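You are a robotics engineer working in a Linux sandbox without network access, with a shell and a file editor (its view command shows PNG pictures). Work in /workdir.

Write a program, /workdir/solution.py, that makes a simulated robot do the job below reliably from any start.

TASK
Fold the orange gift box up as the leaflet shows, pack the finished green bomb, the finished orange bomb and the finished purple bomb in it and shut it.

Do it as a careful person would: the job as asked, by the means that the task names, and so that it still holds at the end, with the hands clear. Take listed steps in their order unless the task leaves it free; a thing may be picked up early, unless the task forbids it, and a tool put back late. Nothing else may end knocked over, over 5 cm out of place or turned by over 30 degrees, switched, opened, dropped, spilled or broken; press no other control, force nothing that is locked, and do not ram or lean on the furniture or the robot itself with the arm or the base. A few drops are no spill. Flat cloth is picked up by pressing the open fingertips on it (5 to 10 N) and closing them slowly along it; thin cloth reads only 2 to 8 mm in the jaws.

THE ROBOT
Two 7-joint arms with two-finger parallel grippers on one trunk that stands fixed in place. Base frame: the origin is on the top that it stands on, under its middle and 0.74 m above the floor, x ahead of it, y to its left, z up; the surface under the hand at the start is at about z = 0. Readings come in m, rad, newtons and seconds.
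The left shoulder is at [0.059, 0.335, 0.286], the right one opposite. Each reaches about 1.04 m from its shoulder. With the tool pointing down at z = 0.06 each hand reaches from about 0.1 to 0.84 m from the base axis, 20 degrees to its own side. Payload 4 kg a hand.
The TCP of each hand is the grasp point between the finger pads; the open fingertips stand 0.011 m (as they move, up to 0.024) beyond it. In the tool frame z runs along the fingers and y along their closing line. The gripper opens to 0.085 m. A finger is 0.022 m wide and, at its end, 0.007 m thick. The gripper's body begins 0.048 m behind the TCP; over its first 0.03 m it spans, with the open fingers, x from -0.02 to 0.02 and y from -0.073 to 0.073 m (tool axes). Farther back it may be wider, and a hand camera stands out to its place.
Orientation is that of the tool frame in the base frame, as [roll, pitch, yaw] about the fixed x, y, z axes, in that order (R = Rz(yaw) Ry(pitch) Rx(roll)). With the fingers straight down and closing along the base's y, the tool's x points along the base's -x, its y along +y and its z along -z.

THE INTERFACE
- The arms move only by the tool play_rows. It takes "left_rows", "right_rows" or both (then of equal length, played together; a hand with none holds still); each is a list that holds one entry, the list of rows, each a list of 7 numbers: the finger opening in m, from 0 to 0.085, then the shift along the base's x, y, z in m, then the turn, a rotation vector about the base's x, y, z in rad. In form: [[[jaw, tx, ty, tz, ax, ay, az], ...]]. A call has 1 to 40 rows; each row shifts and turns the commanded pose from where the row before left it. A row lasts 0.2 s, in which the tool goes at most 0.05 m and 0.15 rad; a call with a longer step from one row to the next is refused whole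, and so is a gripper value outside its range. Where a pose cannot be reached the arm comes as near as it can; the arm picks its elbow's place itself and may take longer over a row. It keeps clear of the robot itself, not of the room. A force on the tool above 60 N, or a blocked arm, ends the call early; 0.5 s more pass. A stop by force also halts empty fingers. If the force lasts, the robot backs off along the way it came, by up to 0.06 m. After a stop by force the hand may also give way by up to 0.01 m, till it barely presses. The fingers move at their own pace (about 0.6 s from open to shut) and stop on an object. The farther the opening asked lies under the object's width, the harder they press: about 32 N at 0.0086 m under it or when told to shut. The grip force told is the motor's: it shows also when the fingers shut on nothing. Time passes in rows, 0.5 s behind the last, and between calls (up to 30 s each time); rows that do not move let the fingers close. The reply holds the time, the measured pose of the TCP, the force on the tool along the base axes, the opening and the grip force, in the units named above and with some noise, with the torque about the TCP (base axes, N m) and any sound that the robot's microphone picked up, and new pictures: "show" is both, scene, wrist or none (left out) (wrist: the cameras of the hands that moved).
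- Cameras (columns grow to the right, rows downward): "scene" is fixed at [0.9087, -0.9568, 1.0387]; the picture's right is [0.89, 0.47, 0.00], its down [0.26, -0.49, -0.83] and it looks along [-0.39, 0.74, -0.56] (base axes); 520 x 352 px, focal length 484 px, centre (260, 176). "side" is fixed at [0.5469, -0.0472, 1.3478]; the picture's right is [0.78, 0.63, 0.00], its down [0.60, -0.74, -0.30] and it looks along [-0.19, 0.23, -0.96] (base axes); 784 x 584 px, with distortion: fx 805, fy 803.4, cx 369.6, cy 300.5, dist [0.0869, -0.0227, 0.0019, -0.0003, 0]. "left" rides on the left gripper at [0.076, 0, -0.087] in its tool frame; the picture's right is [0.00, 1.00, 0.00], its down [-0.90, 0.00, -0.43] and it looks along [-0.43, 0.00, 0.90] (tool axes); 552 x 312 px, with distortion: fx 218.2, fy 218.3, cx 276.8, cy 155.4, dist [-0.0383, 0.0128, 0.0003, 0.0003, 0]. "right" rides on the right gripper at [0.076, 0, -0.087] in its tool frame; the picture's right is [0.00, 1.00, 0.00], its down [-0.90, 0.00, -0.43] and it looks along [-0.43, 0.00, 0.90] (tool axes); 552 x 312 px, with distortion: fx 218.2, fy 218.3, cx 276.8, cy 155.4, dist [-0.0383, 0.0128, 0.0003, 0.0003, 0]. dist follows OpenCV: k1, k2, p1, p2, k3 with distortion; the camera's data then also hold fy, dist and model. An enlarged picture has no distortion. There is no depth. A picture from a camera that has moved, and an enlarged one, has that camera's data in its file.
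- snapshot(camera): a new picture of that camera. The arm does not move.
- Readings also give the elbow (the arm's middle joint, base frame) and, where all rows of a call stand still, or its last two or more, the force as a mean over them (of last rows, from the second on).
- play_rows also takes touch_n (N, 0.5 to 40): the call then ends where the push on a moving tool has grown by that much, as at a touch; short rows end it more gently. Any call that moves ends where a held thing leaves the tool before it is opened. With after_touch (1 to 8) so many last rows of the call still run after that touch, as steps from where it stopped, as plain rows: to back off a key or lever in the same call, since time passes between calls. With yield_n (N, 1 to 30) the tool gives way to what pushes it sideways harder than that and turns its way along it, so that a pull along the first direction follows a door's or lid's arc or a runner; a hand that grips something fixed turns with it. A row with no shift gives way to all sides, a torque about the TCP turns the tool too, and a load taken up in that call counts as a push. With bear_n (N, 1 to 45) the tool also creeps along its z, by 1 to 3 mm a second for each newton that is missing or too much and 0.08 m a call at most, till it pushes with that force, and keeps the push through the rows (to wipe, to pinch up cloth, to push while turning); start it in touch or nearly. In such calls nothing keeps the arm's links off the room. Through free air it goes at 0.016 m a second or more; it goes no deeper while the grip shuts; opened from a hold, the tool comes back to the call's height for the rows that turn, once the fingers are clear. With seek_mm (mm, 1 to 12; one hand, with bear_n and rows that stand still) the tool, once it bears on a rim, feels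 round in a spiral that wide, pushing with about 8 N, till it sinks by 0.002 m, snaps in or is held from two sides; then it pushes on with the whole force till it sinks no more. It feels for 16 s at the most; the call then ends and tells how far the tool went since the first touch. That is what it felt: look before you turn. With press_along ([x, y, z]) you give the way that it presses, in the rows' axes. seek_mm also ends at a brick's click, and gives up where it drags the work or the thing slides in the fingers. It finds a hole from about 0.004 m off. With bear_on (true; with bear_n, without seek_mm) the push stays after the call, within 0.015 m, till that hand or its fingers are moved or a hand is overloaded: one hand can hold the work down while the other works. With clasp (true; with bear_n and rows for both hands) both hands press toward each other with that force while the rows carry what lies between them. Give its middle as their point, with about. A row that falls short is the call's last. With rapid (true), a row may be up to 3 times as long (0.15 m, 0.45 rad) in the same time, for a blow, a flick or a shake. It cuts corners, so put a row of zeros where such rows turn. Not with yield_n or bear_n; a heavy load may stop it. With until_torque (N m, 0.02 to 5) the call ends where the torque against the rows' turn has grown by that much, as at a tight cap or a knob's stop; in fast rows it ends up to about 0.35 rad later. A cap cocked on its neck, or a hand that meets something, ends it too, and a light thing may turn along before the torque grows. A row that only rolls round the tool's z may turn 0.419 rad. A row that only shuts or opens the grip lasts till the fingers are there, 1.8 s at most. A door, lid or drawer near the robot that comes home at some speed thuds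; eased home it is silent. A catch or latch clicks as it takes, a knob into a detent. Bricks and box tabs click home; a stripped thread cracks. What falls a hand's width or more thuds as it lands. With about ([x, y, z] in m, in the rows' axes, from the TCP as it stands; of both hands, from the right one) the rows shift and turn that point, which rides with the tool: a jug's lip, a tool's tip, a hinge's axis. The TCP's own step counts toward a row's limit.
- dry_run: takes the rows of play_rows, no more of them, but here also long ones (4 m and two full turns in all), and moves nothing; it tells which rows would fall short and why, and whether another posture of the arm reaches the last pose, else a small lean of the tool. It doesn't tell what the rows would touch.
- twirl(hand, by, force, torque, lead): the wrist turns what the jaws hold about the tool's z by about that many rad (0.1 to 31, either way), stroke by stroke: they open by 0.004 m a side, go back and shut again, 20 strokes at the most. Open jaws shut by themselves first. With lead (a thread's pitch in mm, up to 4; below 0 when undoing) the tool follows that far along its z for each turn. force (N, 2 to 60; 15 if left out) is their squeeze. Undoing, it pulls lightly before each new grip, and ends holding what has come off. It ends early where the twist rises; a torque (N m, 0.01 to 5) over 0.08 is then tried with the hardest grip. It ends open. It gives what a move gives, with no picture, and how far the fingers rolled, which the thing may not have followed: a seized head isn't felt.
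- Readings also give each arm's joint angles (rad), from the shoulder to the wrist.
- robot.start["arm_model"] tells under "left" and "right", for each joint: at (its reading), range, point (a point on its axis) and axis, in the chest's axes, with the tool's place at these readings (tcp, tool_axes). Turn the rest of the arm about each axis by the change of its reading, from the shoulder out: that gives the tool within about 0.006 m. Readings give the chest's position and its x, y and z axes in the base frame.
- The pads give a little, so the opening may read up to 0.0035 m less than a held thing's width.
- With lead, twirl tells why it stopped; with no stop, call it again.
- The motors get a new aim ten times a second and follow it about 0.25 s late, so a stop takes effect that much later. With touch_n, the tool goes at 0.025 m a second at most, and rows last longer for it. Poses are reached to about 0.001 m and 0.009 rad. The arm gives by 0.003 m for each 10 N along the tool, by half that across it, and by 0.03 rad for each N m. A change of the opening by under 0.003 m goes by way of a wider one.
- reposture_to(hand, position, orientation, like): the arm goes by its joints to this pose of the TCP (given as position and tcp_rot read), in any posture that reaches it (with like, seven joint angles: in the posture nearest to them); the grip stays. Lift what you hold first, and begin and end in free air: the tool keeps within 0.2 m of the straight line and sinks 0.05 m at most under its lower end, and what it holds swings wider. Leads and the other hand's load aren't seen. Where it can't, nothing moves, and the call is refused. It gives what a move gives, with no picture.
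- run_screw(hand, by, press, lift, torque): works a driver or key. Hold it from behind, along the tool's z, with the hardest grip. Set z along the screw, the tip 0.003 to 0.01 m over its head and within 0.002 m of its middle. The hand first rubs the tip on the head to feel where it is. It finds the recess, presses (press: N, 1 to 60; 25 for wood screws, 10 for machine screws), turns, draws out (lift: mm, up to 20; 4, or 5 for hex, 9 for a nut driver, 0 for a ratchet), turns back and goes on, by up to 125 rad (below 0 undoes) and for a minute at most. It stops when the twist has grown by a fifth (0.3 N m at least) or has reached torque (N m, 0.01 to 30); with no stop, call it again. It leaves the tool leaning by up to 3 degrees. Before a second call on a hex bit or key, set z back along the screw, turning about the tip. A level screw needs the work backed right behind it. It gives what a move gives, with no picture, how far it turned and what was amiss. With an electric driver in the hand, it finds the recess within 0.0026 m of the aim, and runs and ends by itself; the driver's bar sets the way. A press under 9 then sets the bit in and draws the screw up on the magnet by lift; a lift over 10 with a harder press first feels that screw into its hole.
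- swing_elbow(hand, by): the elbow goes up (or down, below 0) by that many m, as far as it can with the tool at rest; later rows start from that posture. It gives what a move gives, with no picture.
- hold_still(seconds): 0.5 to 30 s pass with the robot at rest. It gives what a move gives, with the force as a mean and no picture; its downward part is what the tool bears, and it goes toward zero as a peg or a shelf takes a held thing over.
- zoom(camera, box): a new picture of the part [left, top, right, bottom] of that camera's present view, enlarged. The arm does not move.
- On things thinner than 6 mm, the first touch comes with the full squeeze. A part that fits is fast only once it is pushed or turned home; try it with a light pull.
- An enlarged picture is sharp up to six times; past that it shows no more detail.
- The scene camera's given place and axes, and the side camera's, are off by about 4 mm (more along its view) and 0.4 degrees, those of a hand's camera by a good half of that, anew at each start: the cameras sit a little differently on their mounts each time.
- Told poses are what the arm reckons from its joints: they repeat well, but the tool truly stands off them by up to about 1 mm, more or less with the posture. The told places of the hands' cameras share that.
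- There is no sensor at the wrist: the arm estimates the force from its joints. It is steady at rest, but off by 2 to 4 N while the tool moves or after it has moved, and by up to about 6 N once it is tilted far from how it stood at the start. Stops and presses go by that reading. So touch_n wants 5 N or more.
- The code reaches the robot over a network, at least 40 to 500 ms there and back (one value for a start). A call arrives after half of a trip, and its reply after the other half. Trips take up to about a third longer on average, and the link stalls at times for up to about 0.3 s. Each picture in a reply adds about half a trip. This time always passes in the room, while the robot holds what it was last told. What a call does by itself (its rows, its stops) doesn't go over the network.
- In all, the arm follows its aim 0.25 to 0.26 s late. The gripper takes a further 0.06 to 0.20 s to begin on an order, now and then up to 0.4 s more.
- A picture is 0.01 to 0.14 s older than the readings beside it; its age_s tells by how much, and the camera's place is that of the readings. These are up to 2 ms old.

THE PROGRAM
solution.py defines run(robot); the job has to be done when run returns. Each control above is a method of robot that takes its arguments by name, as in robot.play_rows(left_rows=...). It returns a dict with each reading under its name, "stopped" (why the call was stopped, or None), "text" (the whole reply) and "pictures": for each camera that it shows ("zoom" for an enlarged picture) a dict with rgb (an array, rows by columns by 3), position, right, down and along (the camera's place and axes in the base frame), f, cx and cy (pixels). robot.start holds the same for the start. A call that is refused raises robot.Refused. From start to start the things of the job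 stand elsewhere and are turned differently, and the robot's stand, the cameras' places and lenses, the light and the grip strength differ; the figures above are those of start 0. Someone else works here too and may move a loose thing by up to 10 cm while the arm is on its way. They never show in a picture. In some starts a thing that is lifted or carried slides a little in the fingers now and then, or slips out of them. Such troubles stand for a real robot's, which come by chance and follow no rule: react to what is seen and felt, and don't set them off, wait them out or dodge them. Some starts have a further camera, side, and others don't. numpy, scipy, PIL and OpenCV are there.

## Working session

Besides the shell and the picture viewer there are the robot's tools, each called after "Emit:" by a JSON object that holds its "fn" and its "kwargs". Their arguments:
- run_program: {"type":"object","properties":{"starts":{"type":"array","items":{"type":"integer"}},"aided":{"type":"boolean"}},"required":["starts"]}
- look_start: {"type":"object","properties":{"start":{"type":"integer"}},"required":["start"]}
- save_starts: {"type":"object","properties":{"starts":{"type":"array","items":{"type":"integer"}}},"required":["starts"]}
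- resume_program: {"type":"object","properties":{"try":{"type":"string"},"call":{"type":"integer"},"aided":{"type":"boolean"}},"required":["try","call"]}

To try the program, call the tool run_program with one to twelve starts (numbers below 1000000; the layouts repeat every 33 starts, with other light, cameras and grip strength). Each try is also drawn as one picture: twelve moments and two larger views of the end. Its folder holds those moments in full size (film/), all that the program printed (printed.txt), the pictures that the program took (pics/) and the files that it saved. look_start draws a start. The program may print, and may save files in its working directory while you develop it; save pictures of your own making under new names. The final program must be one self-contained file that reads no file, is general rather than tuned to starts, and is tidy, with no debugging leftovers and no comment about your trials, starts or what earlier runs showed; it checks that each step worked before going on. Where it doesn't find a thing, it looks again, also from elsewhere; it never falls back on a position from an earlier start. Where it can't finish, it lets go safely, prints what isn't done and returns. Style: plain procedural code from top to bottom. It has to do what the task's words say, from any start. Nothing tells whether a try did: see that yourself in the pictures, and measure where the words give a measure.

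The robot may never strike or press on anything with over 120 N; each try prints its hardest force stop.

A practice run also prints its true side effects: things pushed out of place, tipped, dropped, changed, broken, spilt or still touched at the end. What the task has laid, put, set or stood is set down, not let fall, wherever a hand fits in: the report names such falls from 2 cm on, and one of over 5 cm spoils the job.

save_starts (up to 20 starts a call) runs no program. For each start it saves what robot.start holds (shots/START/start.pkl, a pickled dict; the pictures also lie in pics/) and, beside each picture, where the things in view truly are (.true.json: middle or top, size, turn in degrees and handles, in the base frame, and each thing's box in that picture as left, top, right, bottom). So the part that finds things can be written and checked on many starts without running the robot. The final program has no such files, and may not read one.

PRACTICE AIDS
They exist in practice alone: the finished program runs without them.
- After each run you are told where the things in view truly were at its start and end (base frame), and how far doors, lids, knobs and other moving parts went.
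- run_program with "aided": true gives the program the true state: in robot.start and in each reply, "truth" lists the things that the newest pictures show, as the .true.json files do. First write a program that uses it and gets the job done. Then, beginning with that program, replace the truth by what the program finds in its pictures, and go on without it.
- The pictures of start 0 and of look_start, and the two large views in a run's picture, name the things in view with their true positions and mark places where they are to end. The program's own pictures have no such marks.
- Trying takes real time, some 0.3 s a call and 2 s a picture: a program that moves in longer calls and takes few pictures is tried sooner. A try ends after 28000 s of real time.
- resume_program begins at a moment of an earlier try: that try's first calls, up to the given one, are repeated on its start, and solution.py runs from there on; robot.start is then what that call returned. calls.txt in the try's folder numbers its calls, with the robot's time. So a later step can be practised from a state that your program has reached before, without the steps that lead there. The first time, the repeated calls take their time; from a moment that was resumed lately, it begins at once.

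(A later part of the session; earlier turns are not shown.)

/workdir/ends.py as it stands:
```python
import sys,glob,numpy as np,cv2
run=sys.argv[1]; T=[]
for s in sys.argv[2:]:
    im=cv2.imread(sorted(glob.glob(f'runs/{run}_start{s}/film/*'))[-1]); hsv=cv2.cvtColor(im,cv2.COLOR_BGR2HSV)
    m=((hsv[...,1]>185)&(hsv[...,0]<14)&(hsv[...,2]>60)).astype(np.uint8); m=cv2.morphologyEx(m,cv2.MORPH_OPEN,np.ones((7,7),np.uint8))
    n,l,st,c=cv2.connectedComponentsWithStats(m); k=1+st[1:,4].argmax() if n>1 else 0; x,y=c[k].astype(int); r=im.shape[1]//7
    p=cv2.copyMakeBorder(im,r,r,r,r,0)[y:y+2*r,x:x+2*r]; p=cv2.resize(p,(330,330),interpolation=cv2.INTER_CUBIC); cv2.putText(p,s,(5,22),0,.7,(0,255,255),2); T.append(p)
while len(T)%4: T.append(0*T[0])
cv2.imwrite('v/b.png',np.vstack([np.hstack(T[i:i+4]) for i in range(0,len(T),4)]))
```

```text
truly, at the end (base frame, m): orange gift box middle [0.282, -0.216, 0.001], turned 66.0 degrees; finished green bomb middle [0.31, -0.159, 0.029], turned -83.0 degrees; orange gift box inside top [0.278, -0.214, 0.003], turned 66.0 degrees; finished orange bomb middle [0.251, -0.274, 0.029], turned -100.0 degrees; finished purple bomb middle [0.281, -0.217, 0.029], turned -74.0 degrees; orange gift box right wall top middle [0.324, -0.12, 0.07], turned to 89.2 degrees (shut 90.0, open 0.0); orange gift box left wall top middle [0.24, -0.311, 0.07], turned to 90.9 degrees (shut 90.0, open 0.0); orange gift box right lid wing middle [0.32, -0.126, 0.042], turned to 89.2 degrees (shut 90.0, open 0.0); orange gift box right front ear middle [0.35, -0.132, 0.034], turned to 89.5 degrees (shut 90.0, open 0.0); orange gift box left front ear middle [0.267, -0.323, 0.034], turned to 89.5 degrees (shut 90.0, open 0.0); orange gift box right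 outer wall middle [0.325, -0.117, 0.036], turned to 89.6 degrees (shut 90.0, open 0.0); orange gift box left lid wing middle [0.242, -0.304, 0.042], turned to 90.2 degrees (shut 90.0, open 0.0); orange gift box left outer wall middle [0.239, -0.314, 0.036], turned to 89.6 degrees (shut 90.0, open 0.0); orange gift box right inner wall middle [0.323, -0.123, 0.036], turned to 90.2 degrees (shut 90.0, open 0.0); orange gift box left inner wall middle [0.241, -0.308, 0.036], turned to 88.5 degrees (shut 90.0, open 0.0); orange gift box right back ear middle [0.298, -0.109, 0.033], turned to 89.5 degrees (shut 90.0, open 0.0)
truly, parts that move: orange gift box front wall turns from 90 (shut) to 0 (open) degrees: 0 at the start, 0 to 150.3 on the way, 89.2 at the end; orange gift box right front ear turns from 90 (shut) to 0 (open) degrees: -0 at the start, -27.6 to 159.1 on the way, 89.5 at the end; orange gift box left front ear turns from 90 (shut) to 0 (open) degrees: -0 at the start, -27.6 to 159.6 on the way, 89.5 at the end; orange gift box right outer wall turns from 90 (shut) to 0 (open) degrees: -0 at the start, -0 to 90.4 on the way, 89.6 at the end; orange gift box right wall top turns from 90 (shut) to 0 (open) degrees: -0 at the start, -0.3 to 100.7 on the way, 89.2 at the end; orange gift box right inner wall turns from 90 (shut) to 0 (open) degrees: -0 at the start, -0 to 99.4 on the way, 90.2 at the end; orange gift box left outer wall turns from 90 (shut) to 0 (open) degrees: -0 at the start, -0.1 to 90.4 on the way, 89.6 at the end; orange gift box back wall turns from 90 (shut) to 0 (open) degrees: -0 at the start, -0.1 to 154.1 on the way, 91.1 at the end
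The box is folded, packed and shut.

start 263: the program ran to its end; ended at 1188 s after 405 calls; force stops 0; side effects: none; picture: runs/069_start263/film.png
truly, at the start (base frame, m): orange gift box middle [0.316, -0.106, 0.001], turned 67.0 degrees; finished green bomb middle [0.232, 0.415, 0.038], turned -139.0 degrees; orange gift box inside top [0.313, -0.105, 0.003], turned 67.0 degrees; finished orange bomb middle [0.279, 0.338, 0.038], turned -161.0 degrees; finished purple bomb middle [0.325, 0.261, 0.038], turned -144.0 degrees; orange gift box right outer wall middle [0.372, 0.024, 0.001], turned to -0.0 degrees (shut 90.0, open 0.0); orange gift box right wall top middle [0.387, 0.058, 0.001], turned to -0.0 degrees (shut 90.0, open 0.0); orange gift box right front ear middle [0.444, -0.023, 0.001], turned to -0.0 degrees (shut 90.0, open 0.0); orange gift box right inner wall middle [0.402, 0.091, 0.001], turned to -0.0 degrees (shut 90.0, open 0.0); orange gift box right back ear middle [0.29, 0.043, 0.001], turned to 0.0 degrees (shut 90.0, open 0.0); gift board middle [0.279, 0.338, 0.006], turned -149.0 degrees; orange gift box front wall middle [0.394, -0.14, 0.001], turned to 0.0 degrees (shut 90.0, open 0.0); orange gift box back wall middle [0.238, -0.072, 0.001], turned to -0.0 degrees (shut 90.0, open 0.0); orange gift box right lid wing middle [0.209, 0.074, 0.001], turned to 0.0 degrees (shut 90.0, open 0.0); orange gift box lid middle [0.161, -0.039, 0.001], turned to -0.0 degrees (shut 90.0, open 0.0); orange gift box left front ear middle [0.343, -0.256, 0.001], turned to -0.0 degrees (shut 90.0, open 0.0)
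truly, at the end (base frame, m): orange gift box middle [0.406, -0.116, 0.001], turned 93.0 degrees; finished green bomb middle [0.405, -0.056, 0.029], turned -165.0 degrees; orange gift box inside top [0.402, -0.116, 0.003], turned 93.0 degrees; finished orange bomb middle [0.406, -0.181, 0.029], turned -85.0 degrees; finished purple bomb middle [0.409, -0.114, 0.029], turned -143.0 degrees; orange gift box right wall top middle [0.4, -0.011, 0.07], turned to 86.6 degrees (shut 90.0, open 0.0); orange gift box left wall top middle [0.412, -0.22, 0.07], turned to 91.2 degrees (shut 90.0, open 0.0); orange gift box right front ear middle [0.429, -0.01, 0.034], turned to 89.5 degrees (shut 90.0, open 0.0); orange gift box left front ear middle [0.441, -0.218, 0.034], turned to 89.5 degrees (shut 90.0, open 0.0); orange gift box right lid wing middle [0.399, -0.018, 0.042], turned to 89.2 degrees (shut 90.0, open 0.0); orange gift box left lid wing middle [0.411, -0.212, 0.042], turned to 91.7 degrees (shut 90.0, open 0.0); orange gift box right outer wall middle [0.4, -0.008, 0.036], turned to 89.6 degrees (shut 90.0, open 0.0); orange gift box left outer wall middle [0.413, -0.223, 0.036], turned to 89.6 degrees (shut 90.0, open 0.0); orange gift box right inner wall middle [0.4, -0.015, 0.037], turned to 92.8 degrees (shut 90.0, open 0.0); orange gift box left inner wall middle [0.412, -0.216, 0.036], turned to 88.2 degrees (shut 90.0, open 0.0); orange gift box right back ear middle [0.372, -0.013, 0.033], turned to 89.5 degrees (shut 90.0, open 0.0)
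truly, parts that move: orange gift box right outer wall turns from 90 (shut) to 0 (open) degrees: -0 at the start, -0.1 to 90.4 on the way, 89.6 at the end; orange gift box right wall top turns from 90 (shut) to 0 (open) degrees: -0 at the start, -2.1 to 100.3 on the way, 86.6 at the end; orange gift box right front ear turns from 90 (shut) to 0 (open) degrees: -0 at the start, -33 to 160.2 on the way, 89.5 at the end; orange gift box right inner wall turns from 90 (shut) to 0 (open) degrees: -0 at the start, -0 to 108.4 on the way, 92.8 at the end; orange gift box right back ear turns from 90 (shut) to 0 (open) degrees: 0 at the start, -43.5 to 156.7 on the way, 89.5 at the end; orange gift box front wall turns from 90 (shut) to 0 (open) degrees: 0 at the start, 0 to 151.5 on the way, 89.2 at the end; orange gift box back wall turns from 90 (shut) to 0 (open) degrees: -0 at the start, -0 to 153.6 on the way, 91.1 at the end; orange gift box right lid wing turns from 90 (shut) to 0 (open) degrees: 0 at the start, -0.1 to 171.6 on the way, 89.2 at the end
The box is folded, packed and shut.

start 264: the program ran to its end; ended at 1113 s after 397 calls; force stops 0; side effects: none; picture: runs/069_start264/film.png
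truly, at the start (base frame, m): orange gift box middle [0.319, 0.187, 0.001], turned 115.0 degrees; finished green bomb middle [0.327, 0.549, 0.038], turned 84.0 degrees; orange gift box inside top [0.315, 0.185, 0.003], turned 115.0 degrees; finished orange bomb middle [0.24, 0.574, 0.038], turned 62.0 degrees; finished purple bomb middle [0.154, 0.599, 0.038], turned 79.0 degrees; orange gift box left wall top middle [0.395, 0.026, 0.001], turned to -0.0 degrees (shut 90.0, open 0.0); orange gift box left outer wall middle [0.379, 0.059, 0.001], turned to -0.0 degrees (shut 90.0, open 0.0); orange gift box left inner wall middle [0.411, -0.007, 0.001], turned to -0.0 degrees (shut 90.0, open 0.0); orange gift box left back ear middle [0.297, 0.037, 0.001], turned to 0.0 degrees (shut 90.0, open 0.0); orange gift box left front ear middle [0.449, 0.108, 0.001], turned to -0.0 degrees (shut 90.0, open 0.0); orange gift box left lid wing middle [0.218, 0.004, 0.001], turned to 0.0 degrees (shut 90.0, open 0.0); orange gift box back wall middle [0.242, 0.15, 0.001], turned to -0.0 degrees (shut 90.0, open 0.0); orange gift box front wall middle [0.396, 0.223, 0.001], turned to 0.0 degrees (shut 90.0, open 0.0); orange gift box lid middle [0.166, 0.115, 0.001], turned to -0.0 degrees (shut 90.0, open 0.0); orange gift box right front ear middle [0.341, 0.338, 0.001], turned to -0.0 degrees (shut 90.0, open 0.0); gift board middle [0.24, 0.574, 0.006], turned 74.0 degrees
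truly, at the end (base frame, m): orange gift box middle [0.399, 0.104, 0.001], turned 85.0 degrees; finished green bomb middle [0.409, 0.168, 0.029], turned 78.0 degrees; orange gift box inside top [0.395, 0.105, 0.003], turned 85.0 degrees; finished orange bomb middle [0.389, 0.04, 0.029], turned 44.0 degrees; finished purple bomb middle [0.401, 0.104, 0.029], turned 77.0 degrees; orange gift box left wall top middle [0.39, 0.0, 0.07], turned to 87.2 degrees (shut 90.0, open 0.0); orange gift box right wall top middle [0.407, 0.208, 0.07], turned to 90.2 degrees (shut 90.0, open 0.0); orange gift box left front ear middle [0.419, -0.002, 0.034], turned to 89.5 degrees (shut 90.0, open 0.0); orange gift box right front ear middle [0.436, 0.206, 0.034], turned to 89.5 degrees (shut 90.0, open 0.0); orange gift box left lid wing middle [0.389, 0.009, 0.042], turned to 92.3 degrees (shut 90.0, open 0.0); orange gift box left outer wall middle [0.39, -0.003, 0.036], turned to 89.6 degrees (shut 90.0, open 0.0); orange gift box right lid wing middle [0.405, 0.202, 0.042], turned to 89.2 degrees (shut 90.0, open 0.0); orange gift box right outer wall middle [0.408, 0.211, 0.036], turned to 89.6 degrees (shut 90.0, open 0.0); orange gift box left inner wall middle [0.39, 0.004, 0.037], turned to 92.2 degrees (shut 90.0, open 0.0); orange gift box right inner wall middle [0.407, 0.205, 0.036], turned to 89.2 degrees (shut 90.0, open 0.0); orange gift box left back ear middle [0.362, 0.003, 0.033], turned to 89.5 degrees (shut 90.0, open 0.0)
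truly, parts that move: orange gift box left wall top turns from 90 (shut) to 0 (open) degrees: -0 at the start, -1.8 to 100.4 on the way, 87.2 at the end; orange gift box left outer wall turns from 90 (shut) to 0 (open) degrees: -0 at the start, -0.1 to 90.4 on the way, 89.6 at the end; orange gift box left inner wall turns from 90 (shut) to 0 (open) degrees: -0 at the start, -0 to 103.9 on the way, 92.2 at the end; orange gift box left back ear turns from 90 (shut) to 0 (open) degrees: 0 at the start, -44.9 to 160.8 on the way, 89.5 at the end; orange gift box left front ear turns from 90 (shut) to 0 (open) degrees: -0 at the start, -33.7 to 160.3 on the way, 89.5 at the end; orange gift box left lid wing turns from 90 (shut) to 0 (open) degrees: 0 at the start, -0.3 to 172 on the way, 92.3 at the end; orange gift box back wall turns from 90 (shut) to 0 (open) degrees: -0 at the start, -0.1 to 154 on the way, 91.1 at the end; orange gift box front wall turns from 90 (shut) to 0 (open) degrees: 0 at the start, 0 to 151.6 on the way, 89.2 at the end
The box is folded, packed and shut.

start 265: the program ran to its end; ended at 1242 s after 436 calls; force stops 0; side effects: none; picture: runs/069_start265/film.png
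truly, at the start (base frame, m): orange gift box middle [0.263, -0.156, 0.001], turned 58.0 degrees; finished green bomb middle [0.276, 0.148, 0.038], turned 32.0 degrees; orange gift box inside top [0.259, -0.154, 0.003], turned 58.0 degrees; finished orange bomb middle [0.242, 0.231, 0.038], turned 10.0 degrees; finished purple bomb middle [0.208, 0.314, 0.038], turned 27.0 degrees; orange gift box right front ear middle [0.401, -0.092, 0.001], turned to -0.0 degrees (shut 90.0, open 0.0); orange gift box right outer wall middle [0.337, -0.035, 0.001], turned to -0.0 degrees (shut 90.0, open 0.0); orange gift box right wall top middle [0.356, -0.004, 0.001], turned to -0.0 degrees (shut 90.0, open 0.0); orange gift box right inner wall middle [0.375, 0.027, 0.001], turned to -0.0 degrees (shut 90.0, open 0.0); orange gift box front wall middle [0.335, -0.201, 0.001], turned to 0.0 degrees (shut 90.0, open 0.0); gift board middle [0.242, 0.231, 0.006], turned 22.0 degrees; orange gift box right back ear middle [0.258, -0.004, 0.001], turned to 0.0 degrees (shut 90.0, open 0.0); orange gift box back wall middle [0.19, -0.111, 0.001], turned to -0.0 degrees (shut 90.0, open 0.0); orange gift box left front ear middle [0.268, -0.308, 0.001], turned to -0.0 degrees (shut 90.0, open 0.0); orange gift box right lid wing middle [0.183, 0.037, 0.001], turned to 0.0 degrees (shut 90.0, open 0.0); orange gift box left outer wall middle [0.189, -0.277, 0.001], turned to -0.0 degrees (shut 90.0, open 0.0)
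truly, at the end (base frame, m): orange gift box middle [0.393, -0.192, 0.001], turned 80.0 degrees; finished green bomb middle [0.399, -0.125, 0.029], turned 64.0 degrees; orange gift box inside top [0.389, -0.191, 0.003], turned 80.0 degrees; finished orange bomb middle [0.381, -0.252, 0.029], turned 6.0 degrees; finished purple bomb middle [0.399, -0.193, 0.029], turned 64.0 degrees; orange gift box right wall top middle [0.412, -0.089, 0.07], turned to 87.2 degrees (shut 90.0, open 0.0); orange gift box left wall top middle [0.375, -0.295, 0.07], turned to 90.6 degrees (shut 90.0, open 0.0); orange gift box right front ear middle [0.441, -0.095, 0.034], turned to 89.5 degrees (shut 90.0, open 0.0); orange gift box right lid wing middle [0.409, -0.097, 0.042], turned to 91.4 degrees (shut 90.0, open 0.0); orange gift box right outer wall middle [0.413, -0.087, 0.036], turned to 89.6 degrees (shut 90.0, open 0.0); orange gift box left front ear middle [0.403, -0.3, 0.034], turned to 89.5 degrees (shut 90.0, open 0.0); orange gift box right inner wall middle [0.412, -0.093, 0.037], turned to 92.2 degrees (shut 90.0, open 0.0); orange gift box left lid wing middle [0.374, -0.288, 0.042], turned to 89.2 degrees (shut 90.0, open 0.0); orange gift box left outer wall middle [0.374, -0.298, 0.036], turned to 89.6 degrees (shut 90.0, open 0.0); orange gift box left inner wall middle [0.375, -0.292, 0.036], turned to 88.8 degrees (shut 90.0, open 0.0); orange gift box right back ear middle [0.385, -0.084, 0.033], turned to 89.5 degrees (shut 90.0, open 0.0)
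truly, parts that move: orange gift box right front ear turns from 90 (shut) to 0 (open) degrees: -0 at the start, -27.6 to 159 on the way, 89.5 at the end; orange gift box right outer wall turns from 90 (shut) to 0 (open) degrees: -0 at the start, -0 to 90.4 on the way, 89.6 at the end; orange gift box right wall top turns from 90 (shut) to 0 (open) degrees: -0 at the start, -0 to 100.4 on the way, 87.2 at the end; orange gift box right inner wall turns from 90 (shut) to 0 (open) degrees: -0 at the start, -0 to 109.4 on the way, 92.2 at the end; orange gift box front wall turns from 90 (shut) to 0 (open) degrees: 0 at the start, -0.1 to 149.9 on the way, 89.2 at the end; orange gift box right back ear turns from 90 (shut) to 0 (open) degrees: 0 at the start, -41.1 to 157.7 on the way, 89.5 at the end; orange gift box back wall turns from 90 (shut) to 0 (open) degrees: -0 at the start, -0.1 to 153 on the way, 91.1 at the end; orange gift box left front ear turns from 90 (shut) to 0 (open) degrees: -0 at the start, -27.6 to 159.7 on the way, 89.5 at the end
The box is folded, packed and shut.

start 266: the program ran to its end; ended at 1171 s after 440 calls; force stops 0; side effects: none; picture: runs/069_start266/film.png
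truly, at the start (base frame, m): orange gift box middle [0.229, -0.287, 0.001], turned 95.0 degrees; finished green bomb middle [0.176, 0.159, 0.038], turned -68.0 degrees; orange gift box inside top [0.225, -0.287, 0.003], turned 95.0 degrees; finished orange bomb middle [0.264, 0.177, 0.038], turned -90.0 degrees; finished purple bomb middle [0.352, 0.196, 0.038], turned -73.0 degrees; orange gift box front wall middle [0.314, -0.28, 0.001], turned to 0.0 degrees (shut 90.0, open 0.0); orange gift box left front ear middle [0.323, -0.406, 0.001], turned to -0.0 degrees (shut 90.0, open 0.0); orange gift box left outer wall middle [0.24, -0.428, 0.001], turned to -0.0 degrees (shut 90.0, open 0.0); orange gift box right front ear middle [0.302, -0.154, 0.001], turned to -0.0 degrees (shut 90.0, open 0.0); orange gift box left wall top middle [0.243, -0.465, 0.001], turned to -0.0 degrees (shut 90.0, open 0.0); gift board middle [0.264, 0.177, 0.006], turned -78.0 degrees; orange gift box left inner wall middle [0.246, -0.501, 0.001], turned to -0.0 degrees (shut 90.0, open 0.0); orange gift box right outer wall middle [0.217, -0.146, 0.001], turned to -0.0 degrees (shut 90.0, open 0.0); orange gift box back wall middle [0.143, -0.294, 0.001], turned to -0.0 degrees (shut 90.0, open 0.0); orange gift box left back ear middle [0.155, -0.42, 0.001], turned to 0.0 degrees (shut 90.0, open 0.0); orange gift box right inner wall middle [0.212, -0.073, 0.001], turned to -0.0 degrees (shut 90.0, open 0.0)
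truly, at the end (base frame, m): orange gift box middle [0.343, -0.22, 0.001], turned 74.0 degrees; finished green bomb middle [0.362, -0.164, 0.029], turned -83.0 degrees; orange gift box inside top [0.339, -0.219, 0.003], turned 74.0 degrees; finished orange bomb middle [0.322, -0.283, 0.029], turned -103.0 degrees; finished purple bomb middle [0.344, -0.221, 0.029], turned -75.0 degrees; orange gift box right wall top middle [0.372, -0.12, 0.07], turned to 86.8 degrees (shut 90.0, open 0.0); orange gift box left wall top middle [0.314, -0.32, 0.07], turned to 89.6 degrees (shut 90.0, open 0.0); orange gift box right front ear middle [0.4, -0.128, 0.034], turned to 89.5 degrees (shut 90.0, open 0.0); orange gift box right lid wing middle [0.369, -0.126, 0.042], turned to 89.5 degrees (shut 90.0, open 0.0); orange gift box right outer wall middle [0.373, -0.117, 0.036], turned to 89.6 degrees (shut 90.0, open 0.0); orange gift box left front ear middle [0.342, -0.328, 0.034], turned to 89.5 degrees (shut 90.0, open 0.0); orange gift box left lid wing middle [0.314, -0.313, 0.042], turned to 89.2 degrees (shut 90.0, open 0.0); orange gift box right inner wall middle [0.371, -0.123, 0.037], turned to 92.6 degrees (shut 90.0, open 0.0); orange gift box left outer wall middle [0.313, -0.323, 0.036], turned to 89.6 degrees (shut 90.0, open 0.0); orange gift box left inner wall middle [0.315, -0.317, 0.036], turned to 89.8 degrees (shut 90.0, open 0.0); orange gift box right back ear middle [0.345, -0.112, 0.033], turned to 89.5 degrees (shut 90.0, open 0.0)
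truly, parts that move: orange gift box front wall turns from 90 (shut) to 0 (open) degrees: 0 at the start, 0 to 150 on the way, 89.2 at the end; orange gift box left front ear turns from 90 (shut) to 0 (open) degrees: -0 at the start, -27.6 to 159.5 on the way, 89.5 at the end; orange gift box left outer wall turns from 90 (shut) to 0 (open) degrees: -0 at the start, -0 to 90.4 on the way, 89.6 at the end; orange gift box right front ear turns from 90 (shut) to 0 (open) degrees: -0 at the start, -27.6 to 159.2 on the way, 89.5 at the end; orange gift box left wall top turns from 90 (shut) to 0 (open) degrees: -0 at the start, -2 to 100.4 on the way, 89.6 at the end; orange gift box left inner wall turns from 90 (shut) to 0 (open) degrees: -0 at the start, -0.1 to 109 on the way, 89.8 at the end; orange gift box right outer wall turns from 90 (shut) to 0 (open) degrees: -0 at the start, -0 to 90.4 on the way, 89.6 at the end; orange gift box back wall turns from 90 (shut) to 0 (open) degrees: -0 at the start, -0.4 to 151.6 on the way, 91.1 at the end
The box is folded, packed and shut.

start 267: the program ran to its end; ended at 1488 s after 586 calls; force stops 0; side effects: none; picture: runs/069_start267/film.png
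truly, at the start (base frame, m): orange gift box middle [0.397, -0.177, 0.001], turned 58.0 degrees; finished green bomb middle [0.357, 0.205, 0.038], turned 63.0 degrees; orange gift box inside top [0.394, -0.174, 0.003], turned 58.0 degrees; finished orange bomb middle [0.285, 0.259, 0.038], turned 41.0 degrees; finished purple bomb middle [0.213, 0.314, 0.038], turned 58.0 degrees; orange gift box right outer wall middle [0.473, -0.057, 0.001], turned to -0.0 degrees (shut 90.0, open 0.0); orange gift box front wall middle [0.469, -0.222, 0.001], turned to 0.0 degrees (shut 90.0, open 0.0); orange gift box right front ear middle [0.536, -0.115, 0.001], turned to -0.0 degrees (shut 90.0, open 0.0); orange gift box back wall middle [0.325, -0.131, 0.001], turned to -0.0 degrees (shut 90.0, open 0.0); orange gift box right back ear middle [0.394, -0.025, 0.001], turned to 0.0 degrees (shut 90.0, open 0.0); orange gift box right wall top middle [0.493, -0.026, 0.001], turned to -0.0 degrees (shut 90.0, open 0.0); orange gift box right inner wall middle [0.513, 0.005, 0.001], turned to -0.0 degrees (shut 90.0, open 0.0); orange gift box lid middle [0.254, -0.085, 0.001], turned to -0.0 degrees (shut 90.0, open 0.0); orange gift box right lid wing middle [0.32, 0.018, 0.001], turned to 0.0 degrees (shut 90.0, open 0.0); orange gift box left front ear middle [0.4, -0.329, 0.001], turned to -0.0 degrees (shut 90.0, open 0.0); orange gift box left outer wall middle [0.321, -0.296, 0.001], turned to -0.0 degrees (shut 90.0, open 0.0)
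truly, at the end (base frame, m): orange gift box middle [0.383, -0.214, 0.001], turned 79.0 degrees; finished green bomb middle [0.398, -0.154, 0.029], turned -21.0 degrees; finished orange bomb middle [0.377, -0.275, 0.029], turned 99.0 degrees; finished purple bomb middle [0.385, -0.215, 0.029], turned 96.0 degrees; orange gift box right wall top middle [0.404, -0.112, 0.07], turned to 84.7 degrees (shut 90.0, open 0.0); orange gift box left wall top middle [0.363, -0.316, 0.07], turned to 92.3 degrees (shut 90.0, open 0.0); orange gift box left front ear middle [0.391, -0.322, 0.034], turned to 89.5 degrees (shut 90.0, open 0.0); orange gift box right front ear middle [0.432, -0.117, 0.034], turned to 89.5 degrees (shut 90.0, open 0.0); orange gift box right lid wing middle [0.401, -0.118, 0.042], turned to 89.2 degrees (shut 90.0, open 0.0); orange gift box left lid wing middle [0.363, -0.31, 0.042], turned to 89.2 degrees (shut 90.0, open 0.0); orange gift box right outer wall middle [0.404, -0.109, 0.036], turned to 89.6 degrees (shut 90.0, open 0.0); orange gift box left outer wall middle [0.362, -0.319, 0.036], turned to 89.6 degrees (shut 90.0, open 0.0); orange gift box right inner wall middle [0.403, -0.115, 0.037], turned to 94.7 degrees (shut 90.0, open 0.0); orange gift box left inner wall middle [0.363, -0.313, 0.036], turned to 87.1 degrees (shut 90.0, open 0.0); orange gift box right back ear middle [0.376, -0.106, 0.033], turned to 89.5 degrees (shut 90.0, open 0.0); orange gift box left back ear middle [0.335, -0.311, 0.033], turned to 89.5 degrees (shut 90.0, open 0.0)
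truly, parts that move: orange gift box right outer wall turns from 90 (shut) to 0 (open) degrees: -0 at the start, -0.1 to 90.3 on the way, 89.6 at the end; orange gift box front wall turns from 90 (shut) to 0 (open) degrees: 0 at the start, 0 to 151 on the way, 89.2 at the end; orange gift box right front ear turns from 90 (shut) to 0 (open) degrees: -0 at the start, -30.9 to 159.3 on the way, 89.5 at the end; orange gift box back wall turns from 90 (shut) to 0 (open) degrees: -0 at the start, -0.1 to 151.3 on the way, 91.1 at the end; orange gift box right back ear turns from 90 (shut) to 0 (open) degrees: 0 at the start, -33.5 to 157.7 on the way, 89.5 at the end; orange gift box right wall top turns from 90 (shut) to 0 (open) degrees: -0 at the start, -1.7 to 99 on the way, 84.7 at the end; orange gift box right inner wall turns from 90 (shut) to 0 (open) degrees: -0 at the start, -0 to 107.4 on the way, 94.7 at the end; orange gift box lid turns from 90 (shut) to 0 (open) degrees: -0 at the start, -48.9 to 91.6 on the way, 91.4 at the end
Trouble in packing the green bomb: the green bomb was not picked up
The box is folded, packed and shut.

start 268: the program ran to its end; ended at 1088 s after 410 calls; force stops 0; side effects: none; picture: runs/069_start268/film.png
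truly, at the start (base frame, m): orange gift box middle [0.291, -0.233, 0.001], turned 76.0 degrees; finished green bomb middle [0.239, 0.179, 0.038], turned -45.0 degrees; orange gift box inside top [0.287, -0.232, 0.003], turned 76.0 degrees; finished orange bomb middle [0.313, 0.231, 0.038], turned -67.0 degrees; finished purple bomb middle [0.386, 0.282, 0.038], turned -50.0 degrees; gift board middle [0.313, 0.231, 0.006], turned -55.0 degrees; orange gift box right front ear middle [0.403, -0.13, 0.001], turned to -0.0 degrees (shut 90.0, open 0.0); orange gift box front wall middle [0.373, -0.254, 0.001], turned to 0.0 degrees (shut 90.0, open 0.0); orange gift box right outer wall middle [0.325, -0.096, 0.001], turned to -0.0 degrees (shut 90.0, open 0.0); orange gift box right wall top middle [0.334, -0.06, 0.001], turned to -0.0 degrees (shut 90.0, open 0.0); orange gift box right inner wall middle [0.343, -0.025, 0.001], turned to -0.0 degrees (shut 90.0, open 0.0); orange gift box right back ear middle [0.24, -0.09, 0.001], turned to 0.0 degrees (shut 90.0, open 0.0); orange gift box left front ear middle [0.341, -0.376, 0.001], turned to -0.0 degrees (shut 90.0, open 0.0); orange gift box back wall middle [0.208, -0.212, 0.001], turned to -0.0 degrees (shut 90.0, open 0.0); orange gift box left outer wall middle [0.256, -0.37, 0.001], turned to -0.0 degrees (shut 90.0, open 0.0); orange gift box right lid wing middle [0.156, -0.073, 0.001], turned to 0.0 degrees (shut 90.0, open 0.0)
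truly, at the end (base frame, m): orange gift box middle [0.367, -0.161, 0.001], turned 76.0 degrees; finished green bomb middle [0.385, -0.097, 0.029], turned -50.0 degrees; orange gift box inside top [0.363, -0.16, 0.003], turned 76.0 degrees; finished orange bomb middle [0.353, -0.22, 0.029], turned 9.0 degrees; finished purple bomb middle [0.368, -0.162, 0.029], turned -50.0 degrees; orange gift box right wall top middle [0.393, -0.06, 0.07], turned to 84.7 degrees (shut 90.0, open 0.0); orange gift box left wall top middle [0.341, -0.262, 0.07], turned to 90.7 degrees (shut 90.0, open 0.0); orange gift box right front ear middle [0.421, -0.067, 0.034], turned to 89.5 degrees (shut 90.0, open 0.0); orange gift box right lid wing middle [0.389, -0.066, 0.042], turned to 89.5 degrees (shut 90.0, open 0.0); orange gift box right outer wall middle [0.393, -0.057, 0.036], turned to 89.6 degrees (shut 90.0, open 0.0); orange gift box left front ear middle [0.369, -0.269, 0.034], turned to 89.5 degrees (shut 90.0, open 0.0); orange gift box left lid wing middle [0.341, -0.255, 0.042], turned to 89.2 degrees (shut 90.0, open 0.0); orange gift box right inner wall middle [0.392, -0.063, 0.037], turned to 94.7 degrees (shut 90.0, open 0.0); orange gift box left outer wall middle [0.341, -0.265, 0.036], turned to 89.6 degrees (shut 90.0, open 0.0); orange gift box left inner wall middle [0.342, -0.259, 0.036], turned to 88.7 degrees (shut 90.0, open 0.0); orange gift box right back ear middle [0.365, -0.053, 0.034], turned to 89.5 degrees (shut 90.0, open 0.0)
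truly, parts that move: orange gift box right front ear turns from 90 (shut) to 0 (open) degrees: -0 at the start, -27.6 to 159.2 on the way, 89.5 at the end; orange gift box front wall turns from 90 (shut) to 0 (open) degrees: 0 at the start, -0.1 to 149.9 on the way, 89.7 at the end; orange gift box right outer wall turns from 90 (shut) to 0 (open) degrees: -0 at the start, -0.1 to 90.4 on the way, 89.6 at the end; orange gift box right wall top turns from 90 (shut) to 0 (open) degrees: -0 at the start, -0.3 to 100.3 on the way, 84.7 at the end; orange gift box right inner wall turns from 90 (shut) to 0 (open) degrees: -0 at the start, -0.1 to 107.5 on the way, 94.7 at the end; orange gift box right back ear turns from 90 (shut) to 0 (open) degrees: 0 at the start, -44.7 to 155.9 on the way, 89.5 at the end; orange gift box left front ear turns from 90 (shut) to 0 (open) degrees: -0 at the start, -27.6 to 159.1 on the way, 89.5 at the end; orange gift box back wall turns from 90 (shut) to 0 (open) degrees: -0 at the start, -0.1 to 153.9 on the way, 90.7 at the end
The box is folded, packed and shut.

start 269: the program ran to its end; ended at 1128 s after 410 calls; force stops 0; side effects: none; picture: runs/069_start269/film.png
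truly, at the start (base frame, m): orange gift box middle [0.339, 0.11, 0.001], turned 88.0 degrees; finished green bomb middle [0.333, 0.518, 0.038], turned 78.0 degrees; orange gift box inside top [0.335, 0.11, 0.003], turned 88.0 degrees; finished orange bomb middle [0.249, 0.551, 0.038], turned 56.0 degrees; finished purple bomb middle [0.166, 0.584, 0.038], turned 73.0 degrees; orange gift box left front ear middle [0.418, -0.021, 0.001], turned to -0.0 degrees (shut 90.0, open 0.0); orange gift box left outer wall middle [0.333, -0.032, 0.001], turned to -0.0 degrees (shut 90.0, open 0.0); orange gift box front wall middle [0.424, 0.106, 0.001], turned to 0.0 degrees (shut 90.0, open 0.0); orange gift box left wall top middle [0.332, -0.069, 0.001], turned to -0.0 degrees (shut 90.0, open 0.0); orange gift box left back ear middle [0.25, -0.014, 0.001], turned to 0.0 degrees (shut 90.0, open 0.0); orange gift box left inner wall middle [0.33, -0.105, 0.001], turned to -0.0 degrees (shut 90.0, open 0.0); orange gift box back wall middle [0.254, 0.113, 0.001], turned to -0.0 degrees (shut 90.0, open 0.0); gift board middle [0.249, 0.551, 0.006], turned 68.0 degrees; orange gift box left lid wing middle [0.165, -0.006, 0.001], turned to 0.0 degrees (shut 90.0, open 0.0); orange gift box right front ear middle [0.428, 0.233, 0.001], turned to -0.0 degrees (shut 90.0, open 0.0); orange gift box lid middle [0.17, 0.116, 0.001], turned to -0.0 degrees (shut 90.0, open 0.0)
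truly, at the end (base frame, m): orange gift box middle [0.405, 0.105, 0.001], turned 84.0 degrees; orange gift box inside top [0.401, 0.106, 0.003], turned 84.0 degrees; finished orange bomb middle [0.396, 0.045, 0.029], turned 41.0 degrees; finished purple bomb middle [0.408, 0.104, 0.029], turned 70.0 degrees; orange gift box left wall top middle [0.395, 0.001, 0.07], turned to 88.3 degrees (shut 90.0, open 0.0); orange gift box right wall top middle [0.415, 0.209, 0.07], turned to 90.3 degrees (shut 90.0, open 0.0); orange gift box left front ear middle [0.424, -0.002, 0.034], turned to 89.5 degrees (shut 90.0, open 0.0); orange gift box left lid wing middle [0.394, 0.009, 0.042], turned to 90.7 degrees (shut 90.0, open 0.0); orange gift box right front ear middle [0.444, 0.206, 0.034], turned to 89.5 degrees (shut 90.0, open 0.0); orange gift box left outer wall middle [0.394, -0.002, 0.036], turned to 89.6 degrees (shut 90.0, open 0.0); orange gift box right lid wing middle [0.413, 0.202, 0.042], turned to 89.2 degrees (shut 90.0, open 0.0); orange gift box right outer wall middle [0.415, 0.212, 0.036], turned to 89.6 degrees (shut 90.0, open 0.0); orange gift box left inner wall middle [0.395, 0.005, 0.037], turned to 91.1 degrees (shut 90.0, open 0.0); orange gift box right inner wall middle [0.415, 0.206, 0.036], turned to 89.0 degrees (shut 90.0, open 0.0); orange gift box left back ear middle [0.367, 0.004, 0.034], turned to 89.5 degrees (shut 90.0, open 0.0); orange gift box right back ear middle [0.387, 0.212, 0.034], turned to 89.5 degrees (shut 90.0, open 0.0)
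truly, parts that move: orange gift box left front ear turns from 90 (shut) to 0 (open) degrees: -0 at the start, -27.6 to 159 on the way, 89.5 at the end; orange gift box left outer wall turns from 90 (shut) to 0 (open) degrees: -0 at the start, -0.1 to 90.4 on the way, 89.6 at the end; orange gift box front wall turns from 90 (shut) to 0 (open) degrees: 0 at the start, 0 to 150.1 on the way, 89.3 at the end; orange gift box left wall top turns from 90 (shut) to 0 (open) degrees: -0 at the start, -0.1 to 100.7 on the way, 88.3 at the end; orange gift box left back ear turns from 90 (shut) to 0 (open) degrees: 0 at the start, -48.8 to 159.4 on the way, 89.5 at the end; orange gift box left inner wall turns from 90 (shut) to 0 (open) degrees: -0 at the start, -0.1 to 101.5 on the way, 91.1 at the end; orange gift box back wall turns from 90 (shut) to 0 (open) degrees: -0 at the start, -0 to 155 on the way, 91 at the end; orange gift box left lid wing turns from 90 (shut) to 0 (open) degrees: 0 at the start, 0 to 171.4 on the way, 90.7 at the end
The box is folded, packed and shut.

start 270: the program ran to its end; ended at 1272 s after 462 calls; force stops 0; side effects: none; picture: runs/069_start270/film.png
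truly, at the start (base frame, m): orange gift box middle [0.31, -0.227, 0.001], turned 61.0 degrees; finished green bomb middle [0.393, 0.239, 0.038], turned 96.0 degrees; orange gift box inside top [0.307, -0.225, 0.003], turned 61.0 degrees; finished orange bomb middle [0.303, 0.245, 0.038], turned 74.0 degrees; finished purple bomb middle [0.213, 0.252, 0.038], turned 91.0 degrees; orange gift box right front ear middle [0.445, -0.156, 0.001], turned to -0.0 degrees (shut 90.0, open 0.0); orange gift box front wall middle [0.385, -0.268, 0.001], turned to 0.0 degrees (shut 90.0, open 0.0); gift board middle [0.303, 0.245, 0.006], turned 86.0 degrees; orange gift box right outer wall middle [0.379, -0.103, 0.001], turned to -0.0 degrees (shut 90.0, open 0.0); orange gift box right inner wall middle [0.415, -0.039, 0.001], turned to -0.0 degrees (shut 90.0, open 0.0); orange gift box right wall top middle [0.397, -0.07, 0.001], turned to -0.0 degrees (shut 90.0, open 0.0); orange gift box left front ear middle [0.322, -0.378, 0.001], turned to -0.0 degrees (shut 90.0, open 0.0); orange gift box right back ear middle [0.299, -0.075, 0.001], turned to 0.0 degrees (shut 90.0, open 0.0); orange gift box back wall middle [0.236, -0.185, 0.001], turned to -0.0 degrees (shut 90.0, open 0.0); orange gift box right lid wing middle [0.222, -0.037, 0.001], turned to 0.0 degrees (shut 90.0, open 0.0); orange gift box left outer wall middle [0.242, -0.35, 0.001], turned to -0.0 degrees (shut 90.0, open 0.0)
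truly, at the end (base frame, m): orange gift box middle [0.394, -0.148, 0.001], turned 78.0 degrees; finished green bomb middle [0.408, -0.09, 0.029], turned 93.0 degrees; orange gift box inside top [0.39, -0.148, 0.003], turned 78.0 degrees; finished orange bomb middle [0.372, -0.212, 0.029], turned 95.0 degrees; finished purple bomb middle [0.397, -0.152, 0.029], turned 99.0 degrees; orange gift box right wall top middle [0.416, -0.046, 0.07], turned to 89.7 degrees (shut 90.0, open 0.0); orange gift box left wall top middle [0.371, -0.25, 0.07], turned to 91.2 degrees (shut 90.0, open 0.0); orange gift box right lid wing middle [0.413, -0.053, 0.042], turned to 89.3 degrees (shut 90.0, open 0.0); orange gift box right front ear middle [0.444, -0.053, 0.034], turned to 89.5 degrees (shut 90.0, open 0.0); orange gift box right outer wall middle [0.417, -0.044, 0.036], turned to 89.6 degrees (shut 90.0, open 0.0); orange gift box left front ear middle [0.399, -0.257, 0.034], turned to 89.5 degrees (shut 90.0, open 0.0); orange gift box left lid wing middle [0.371, -0.243, 0.042], turned to 91.2 degrees (shut 90.0, open 0.0); orange gift box right inner wall middle [0.415, -0.05, 0.036], turned to 89.7 degrees (shut 90.0, open 0.0); orange gift box left outer wall middle [0.37, -0.253, 0.036], turned to 89.6 degrees (shut 90.0, open 0.0); orange gift box left inner wall middle [0.372, -0.247, 0.036], turned to 88.2 degrees (shut 90.0, open 0.0); orange gift box right back ear middle [0.389, -0.04, 0.033], turned to 89.5 degrees (shut 90.0, open 0.0)
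truly, parts that move: orange gift box right front ear turns from 90 (shut) to 0 (open) degrees: -0 at the start, -32.7 to 158.5 on the way, 89.5 at the end; orange gift box front wall turns from 90 (shut) to 0 (open) degrees: 0 at the start, -0.1 to 151.4 on the way, 89.2 at the end; orange gift box right outer wall turns from 90 (shut) to 0 (open) degrees: -0 at the start, -0.1 to 90.4 on the way, 89.6 at the end; orange gift box right inner wall turns from 90 (shut) to 0 (open) degrees: -0 at the start, -0 to 93.2 on the way, 89.7 at the end; orange gift box right wall top turns from 90 (shut) to 0 (open) degrees: -0 at the start, -1.9 to 100.5 on the way, 89.7 at the end; orange gift box left front ear turns from 90 (shut) to 0 (open) degrees: -0 at the start, -32.7 to 160 on the way, 89.5 at the end; orange gift box right back ear turns from 90 (shut) to 0 (open) degrees: 0 at the start, -46.3 to 158.6 on the way, 89.5 at the end; orange gift box back wall turns from 90 (shut) to 0 (open) degrees: -0 at the start, -0 to 154.3 on the way, 91.1 at the end
Trouble in packing the green bomb: the green bomb slipped
The box is folded, packed and shut.

start 271: the program ran to its end; ended at 1106 s after 429 calls; force stops 0; side effects: none; picture: runs/069_start271/film.png
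truly, at the start (base frame, m): orange gift box middle [0.344, -0.185, 0.001], turned 91.0 degrees; finished green bomb middle [0.198, 0.213, 0.038], turned -178.0 degrees; orange gift box inside top [0.34, -0.185, 0.003], turned 91.0 degrees; finished orange bomb middle [0.185, 0.124, 0.038], turned 160.0 degrees; finished purple bomb middle [0.173, 0.035, 0.038], turned 177.0 degrees; orange gift box left front ear middle [0.429, -0.311, 0.001], turned to -0.0 degrees (shut 90.0, open 0.0); orange gift box front wall middle [0.429, -0.184, 0.001], turned to 0.0 degrees (shut 90.0, open 0.0); orange gift box right inner wall middle [0.341, 0.029, 0.001], turned to -0.0 degrees (shut 90.0, open 0.0); orange gift box left outer wall middle [0.346, -0.327, 0.001], turned to -0.0 degrees (shut 90.0, open 0.0); orange gift box right wall top middle [0.341, -0.007, 0.001], turned to -0.0 degrees (shut 90.0, open 0.0); orange gift box left wall top middle [0.346, -0.364, 0.001], turned to -0.0 degrees (shut 90.0, open 0.0); orange gift box right front ear middle [0.426, -0.057, 0.001], turned to -0.0 degrees (shut 90.0, open 0.0); orange gift box left inner wall middle [0.347, -0.4, 0.001], turned to -0.0 degrees (shut 90.0, open 0.0); orange gift box right outer wall middle [0.342, -0.044, 0.001], turned to -0.0 degrees (shut 90.0, open 0.0); orange gift box left back ear middle [0.262, -0.313, 0.001], turned to 0.0 degrees (shut 90.0, open 0.0); orange gift box back wall middle [0.258, -0.187, 0.001], turned to -0.0 degrees (shut 90.0, open 0.0)
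truly, at the end (base frame, m): orange gift box middle [0.369, -0.193, 0.001], turned 76.0 degrees; finished green bomb middle [0.384, -0.132, 0.029], turned -128.0 degrees; orange gift box inside top [0.365, -0.192, 0.003], turned 76.0 degrees; finished orange bomb middle [0.348, -0.258, 0.029], turned -176.0 degrees; finished purple bomb middle [0.371, -0.194, 0.029], turned 175.0 degrees; orange gift box right wall top middle [0.394, -0.091, 0.07], turned to 87.0 degrees (shut 90.0, open 0.0); orange gift box left wall top middle [0.344, -0.294, 0.07], turned to 85.9 degrees (shut 90.0, open 0.0); orange gift box right front ear middle [0.422, -0.099, 0.034], turned to 89.5 degrees (shut 90.0, open 0.0); orange gift box right lid wing middle [0.391, -0.098, 0.042], turned to 89.2 degrees (shut 90.0, open 0.0); orange gift box left front ear middle [0.372, -0.301, 0.034], turned to 89.5 degrees (shut 90.0, open 0.0); orange gift box right outer wall middle [0.395, -0.089, 0.036], turned to 89.6 degrees (shut 90.0, open 0.0); orange gift box left lid wing middle [0.344, -0.287, 0.042], turned to 89.2 degrees (shut 90.0, open 0.0); orange gift box right inner wall middle [0.393, -0.095, 0.037], turned to 92.4 degrees (shut 90.0, open 0.0); orange gift box left outer wall middle [0.343, -0.297, 0.036], turned to 89.6 degrees (shut 90.0, open 0.0); orange gift box left inner wall middle [0.344, -0.291, 0.037], turned to 93.5 degrees (shut 90.0, open 0.0); orange gift box right back ear middle [0.367, -0.085, 0.033], turned to 89.5 degrees (shut 90.0, open 0.0)
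truly, parts that move: orange gift box left front ear turns from 90 (shut) to 0 (open) degrees: -0 at the start, -44.5 to 161.7 on the way, 89.5 at the end; orange gift box front wall turns from 90 (shut) to 0 (open) degrees: 0 at the start, 0 to 154.2 on the way, 89.2 at the end; orange gift box right inner wall turns from 90 (shut) to 0 (open) degrees: -0 at the start, -0.1 to 107.9 on the way, 92.4 at the end; orange gift box left outer wall turns from 90 (shut) to 0 (open) degrees: -0 at the start, -0.1 to 90.4 on the way, 89.6 at the end; orange gift box right wall top turns from 90 (shut) to 0 (open) degrees: -0 at the start, -0.1 to 100.2 on the way, 87 at the end; orange gift box left wall top turns from 90 (shut) to 0 (open) degrees: -0 at the start, -0.1 to 100.1 on the way, 85.9 at the end; orange gift box right front ear turns from 90 (shut) to 0 (open) degrees: -0 at the start, -44.5 to 160.8 on the way, 89.5 at the end; orange gift box left inner wall turns from 90 (shut) to 0 (open) degrees: -0 at the start, -0 to 108.2 on the way, 93.5 at the end
The box is folded, packed and shut.
```

```bash
cd /workdir && cmp solution.py old/final_069.py && echo same; ls runs/069_start269 | head; ls runs/069_start269/pics | tail -30; timeout 100 python3 ends.py 069 260 261 262 263 264 265 266 267 268 269 270 271; tail -40 runs/069_start269/printed.txt
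```

```text
same
calls.txt
film
film.png
pics
printed.txt
solution.py
404_left.json
404_left.png
405_right.json
405_right.png
410_left.json
410_left.png
412_left.json
412_left.png
423_left.json
423_left.png
429_left.json
429_left.png
430_right.json
430_right.png
433_left.json
433_left.png
434_right.json
434_right.png
442_left.json
442_left.png
443_right.json
443_right.png
445_left.json
445_left.png
447_right.json
447_right.png
459_left.json
459_left.png
460_right.json
460_right.png
The box is folded, packed and shut.
```

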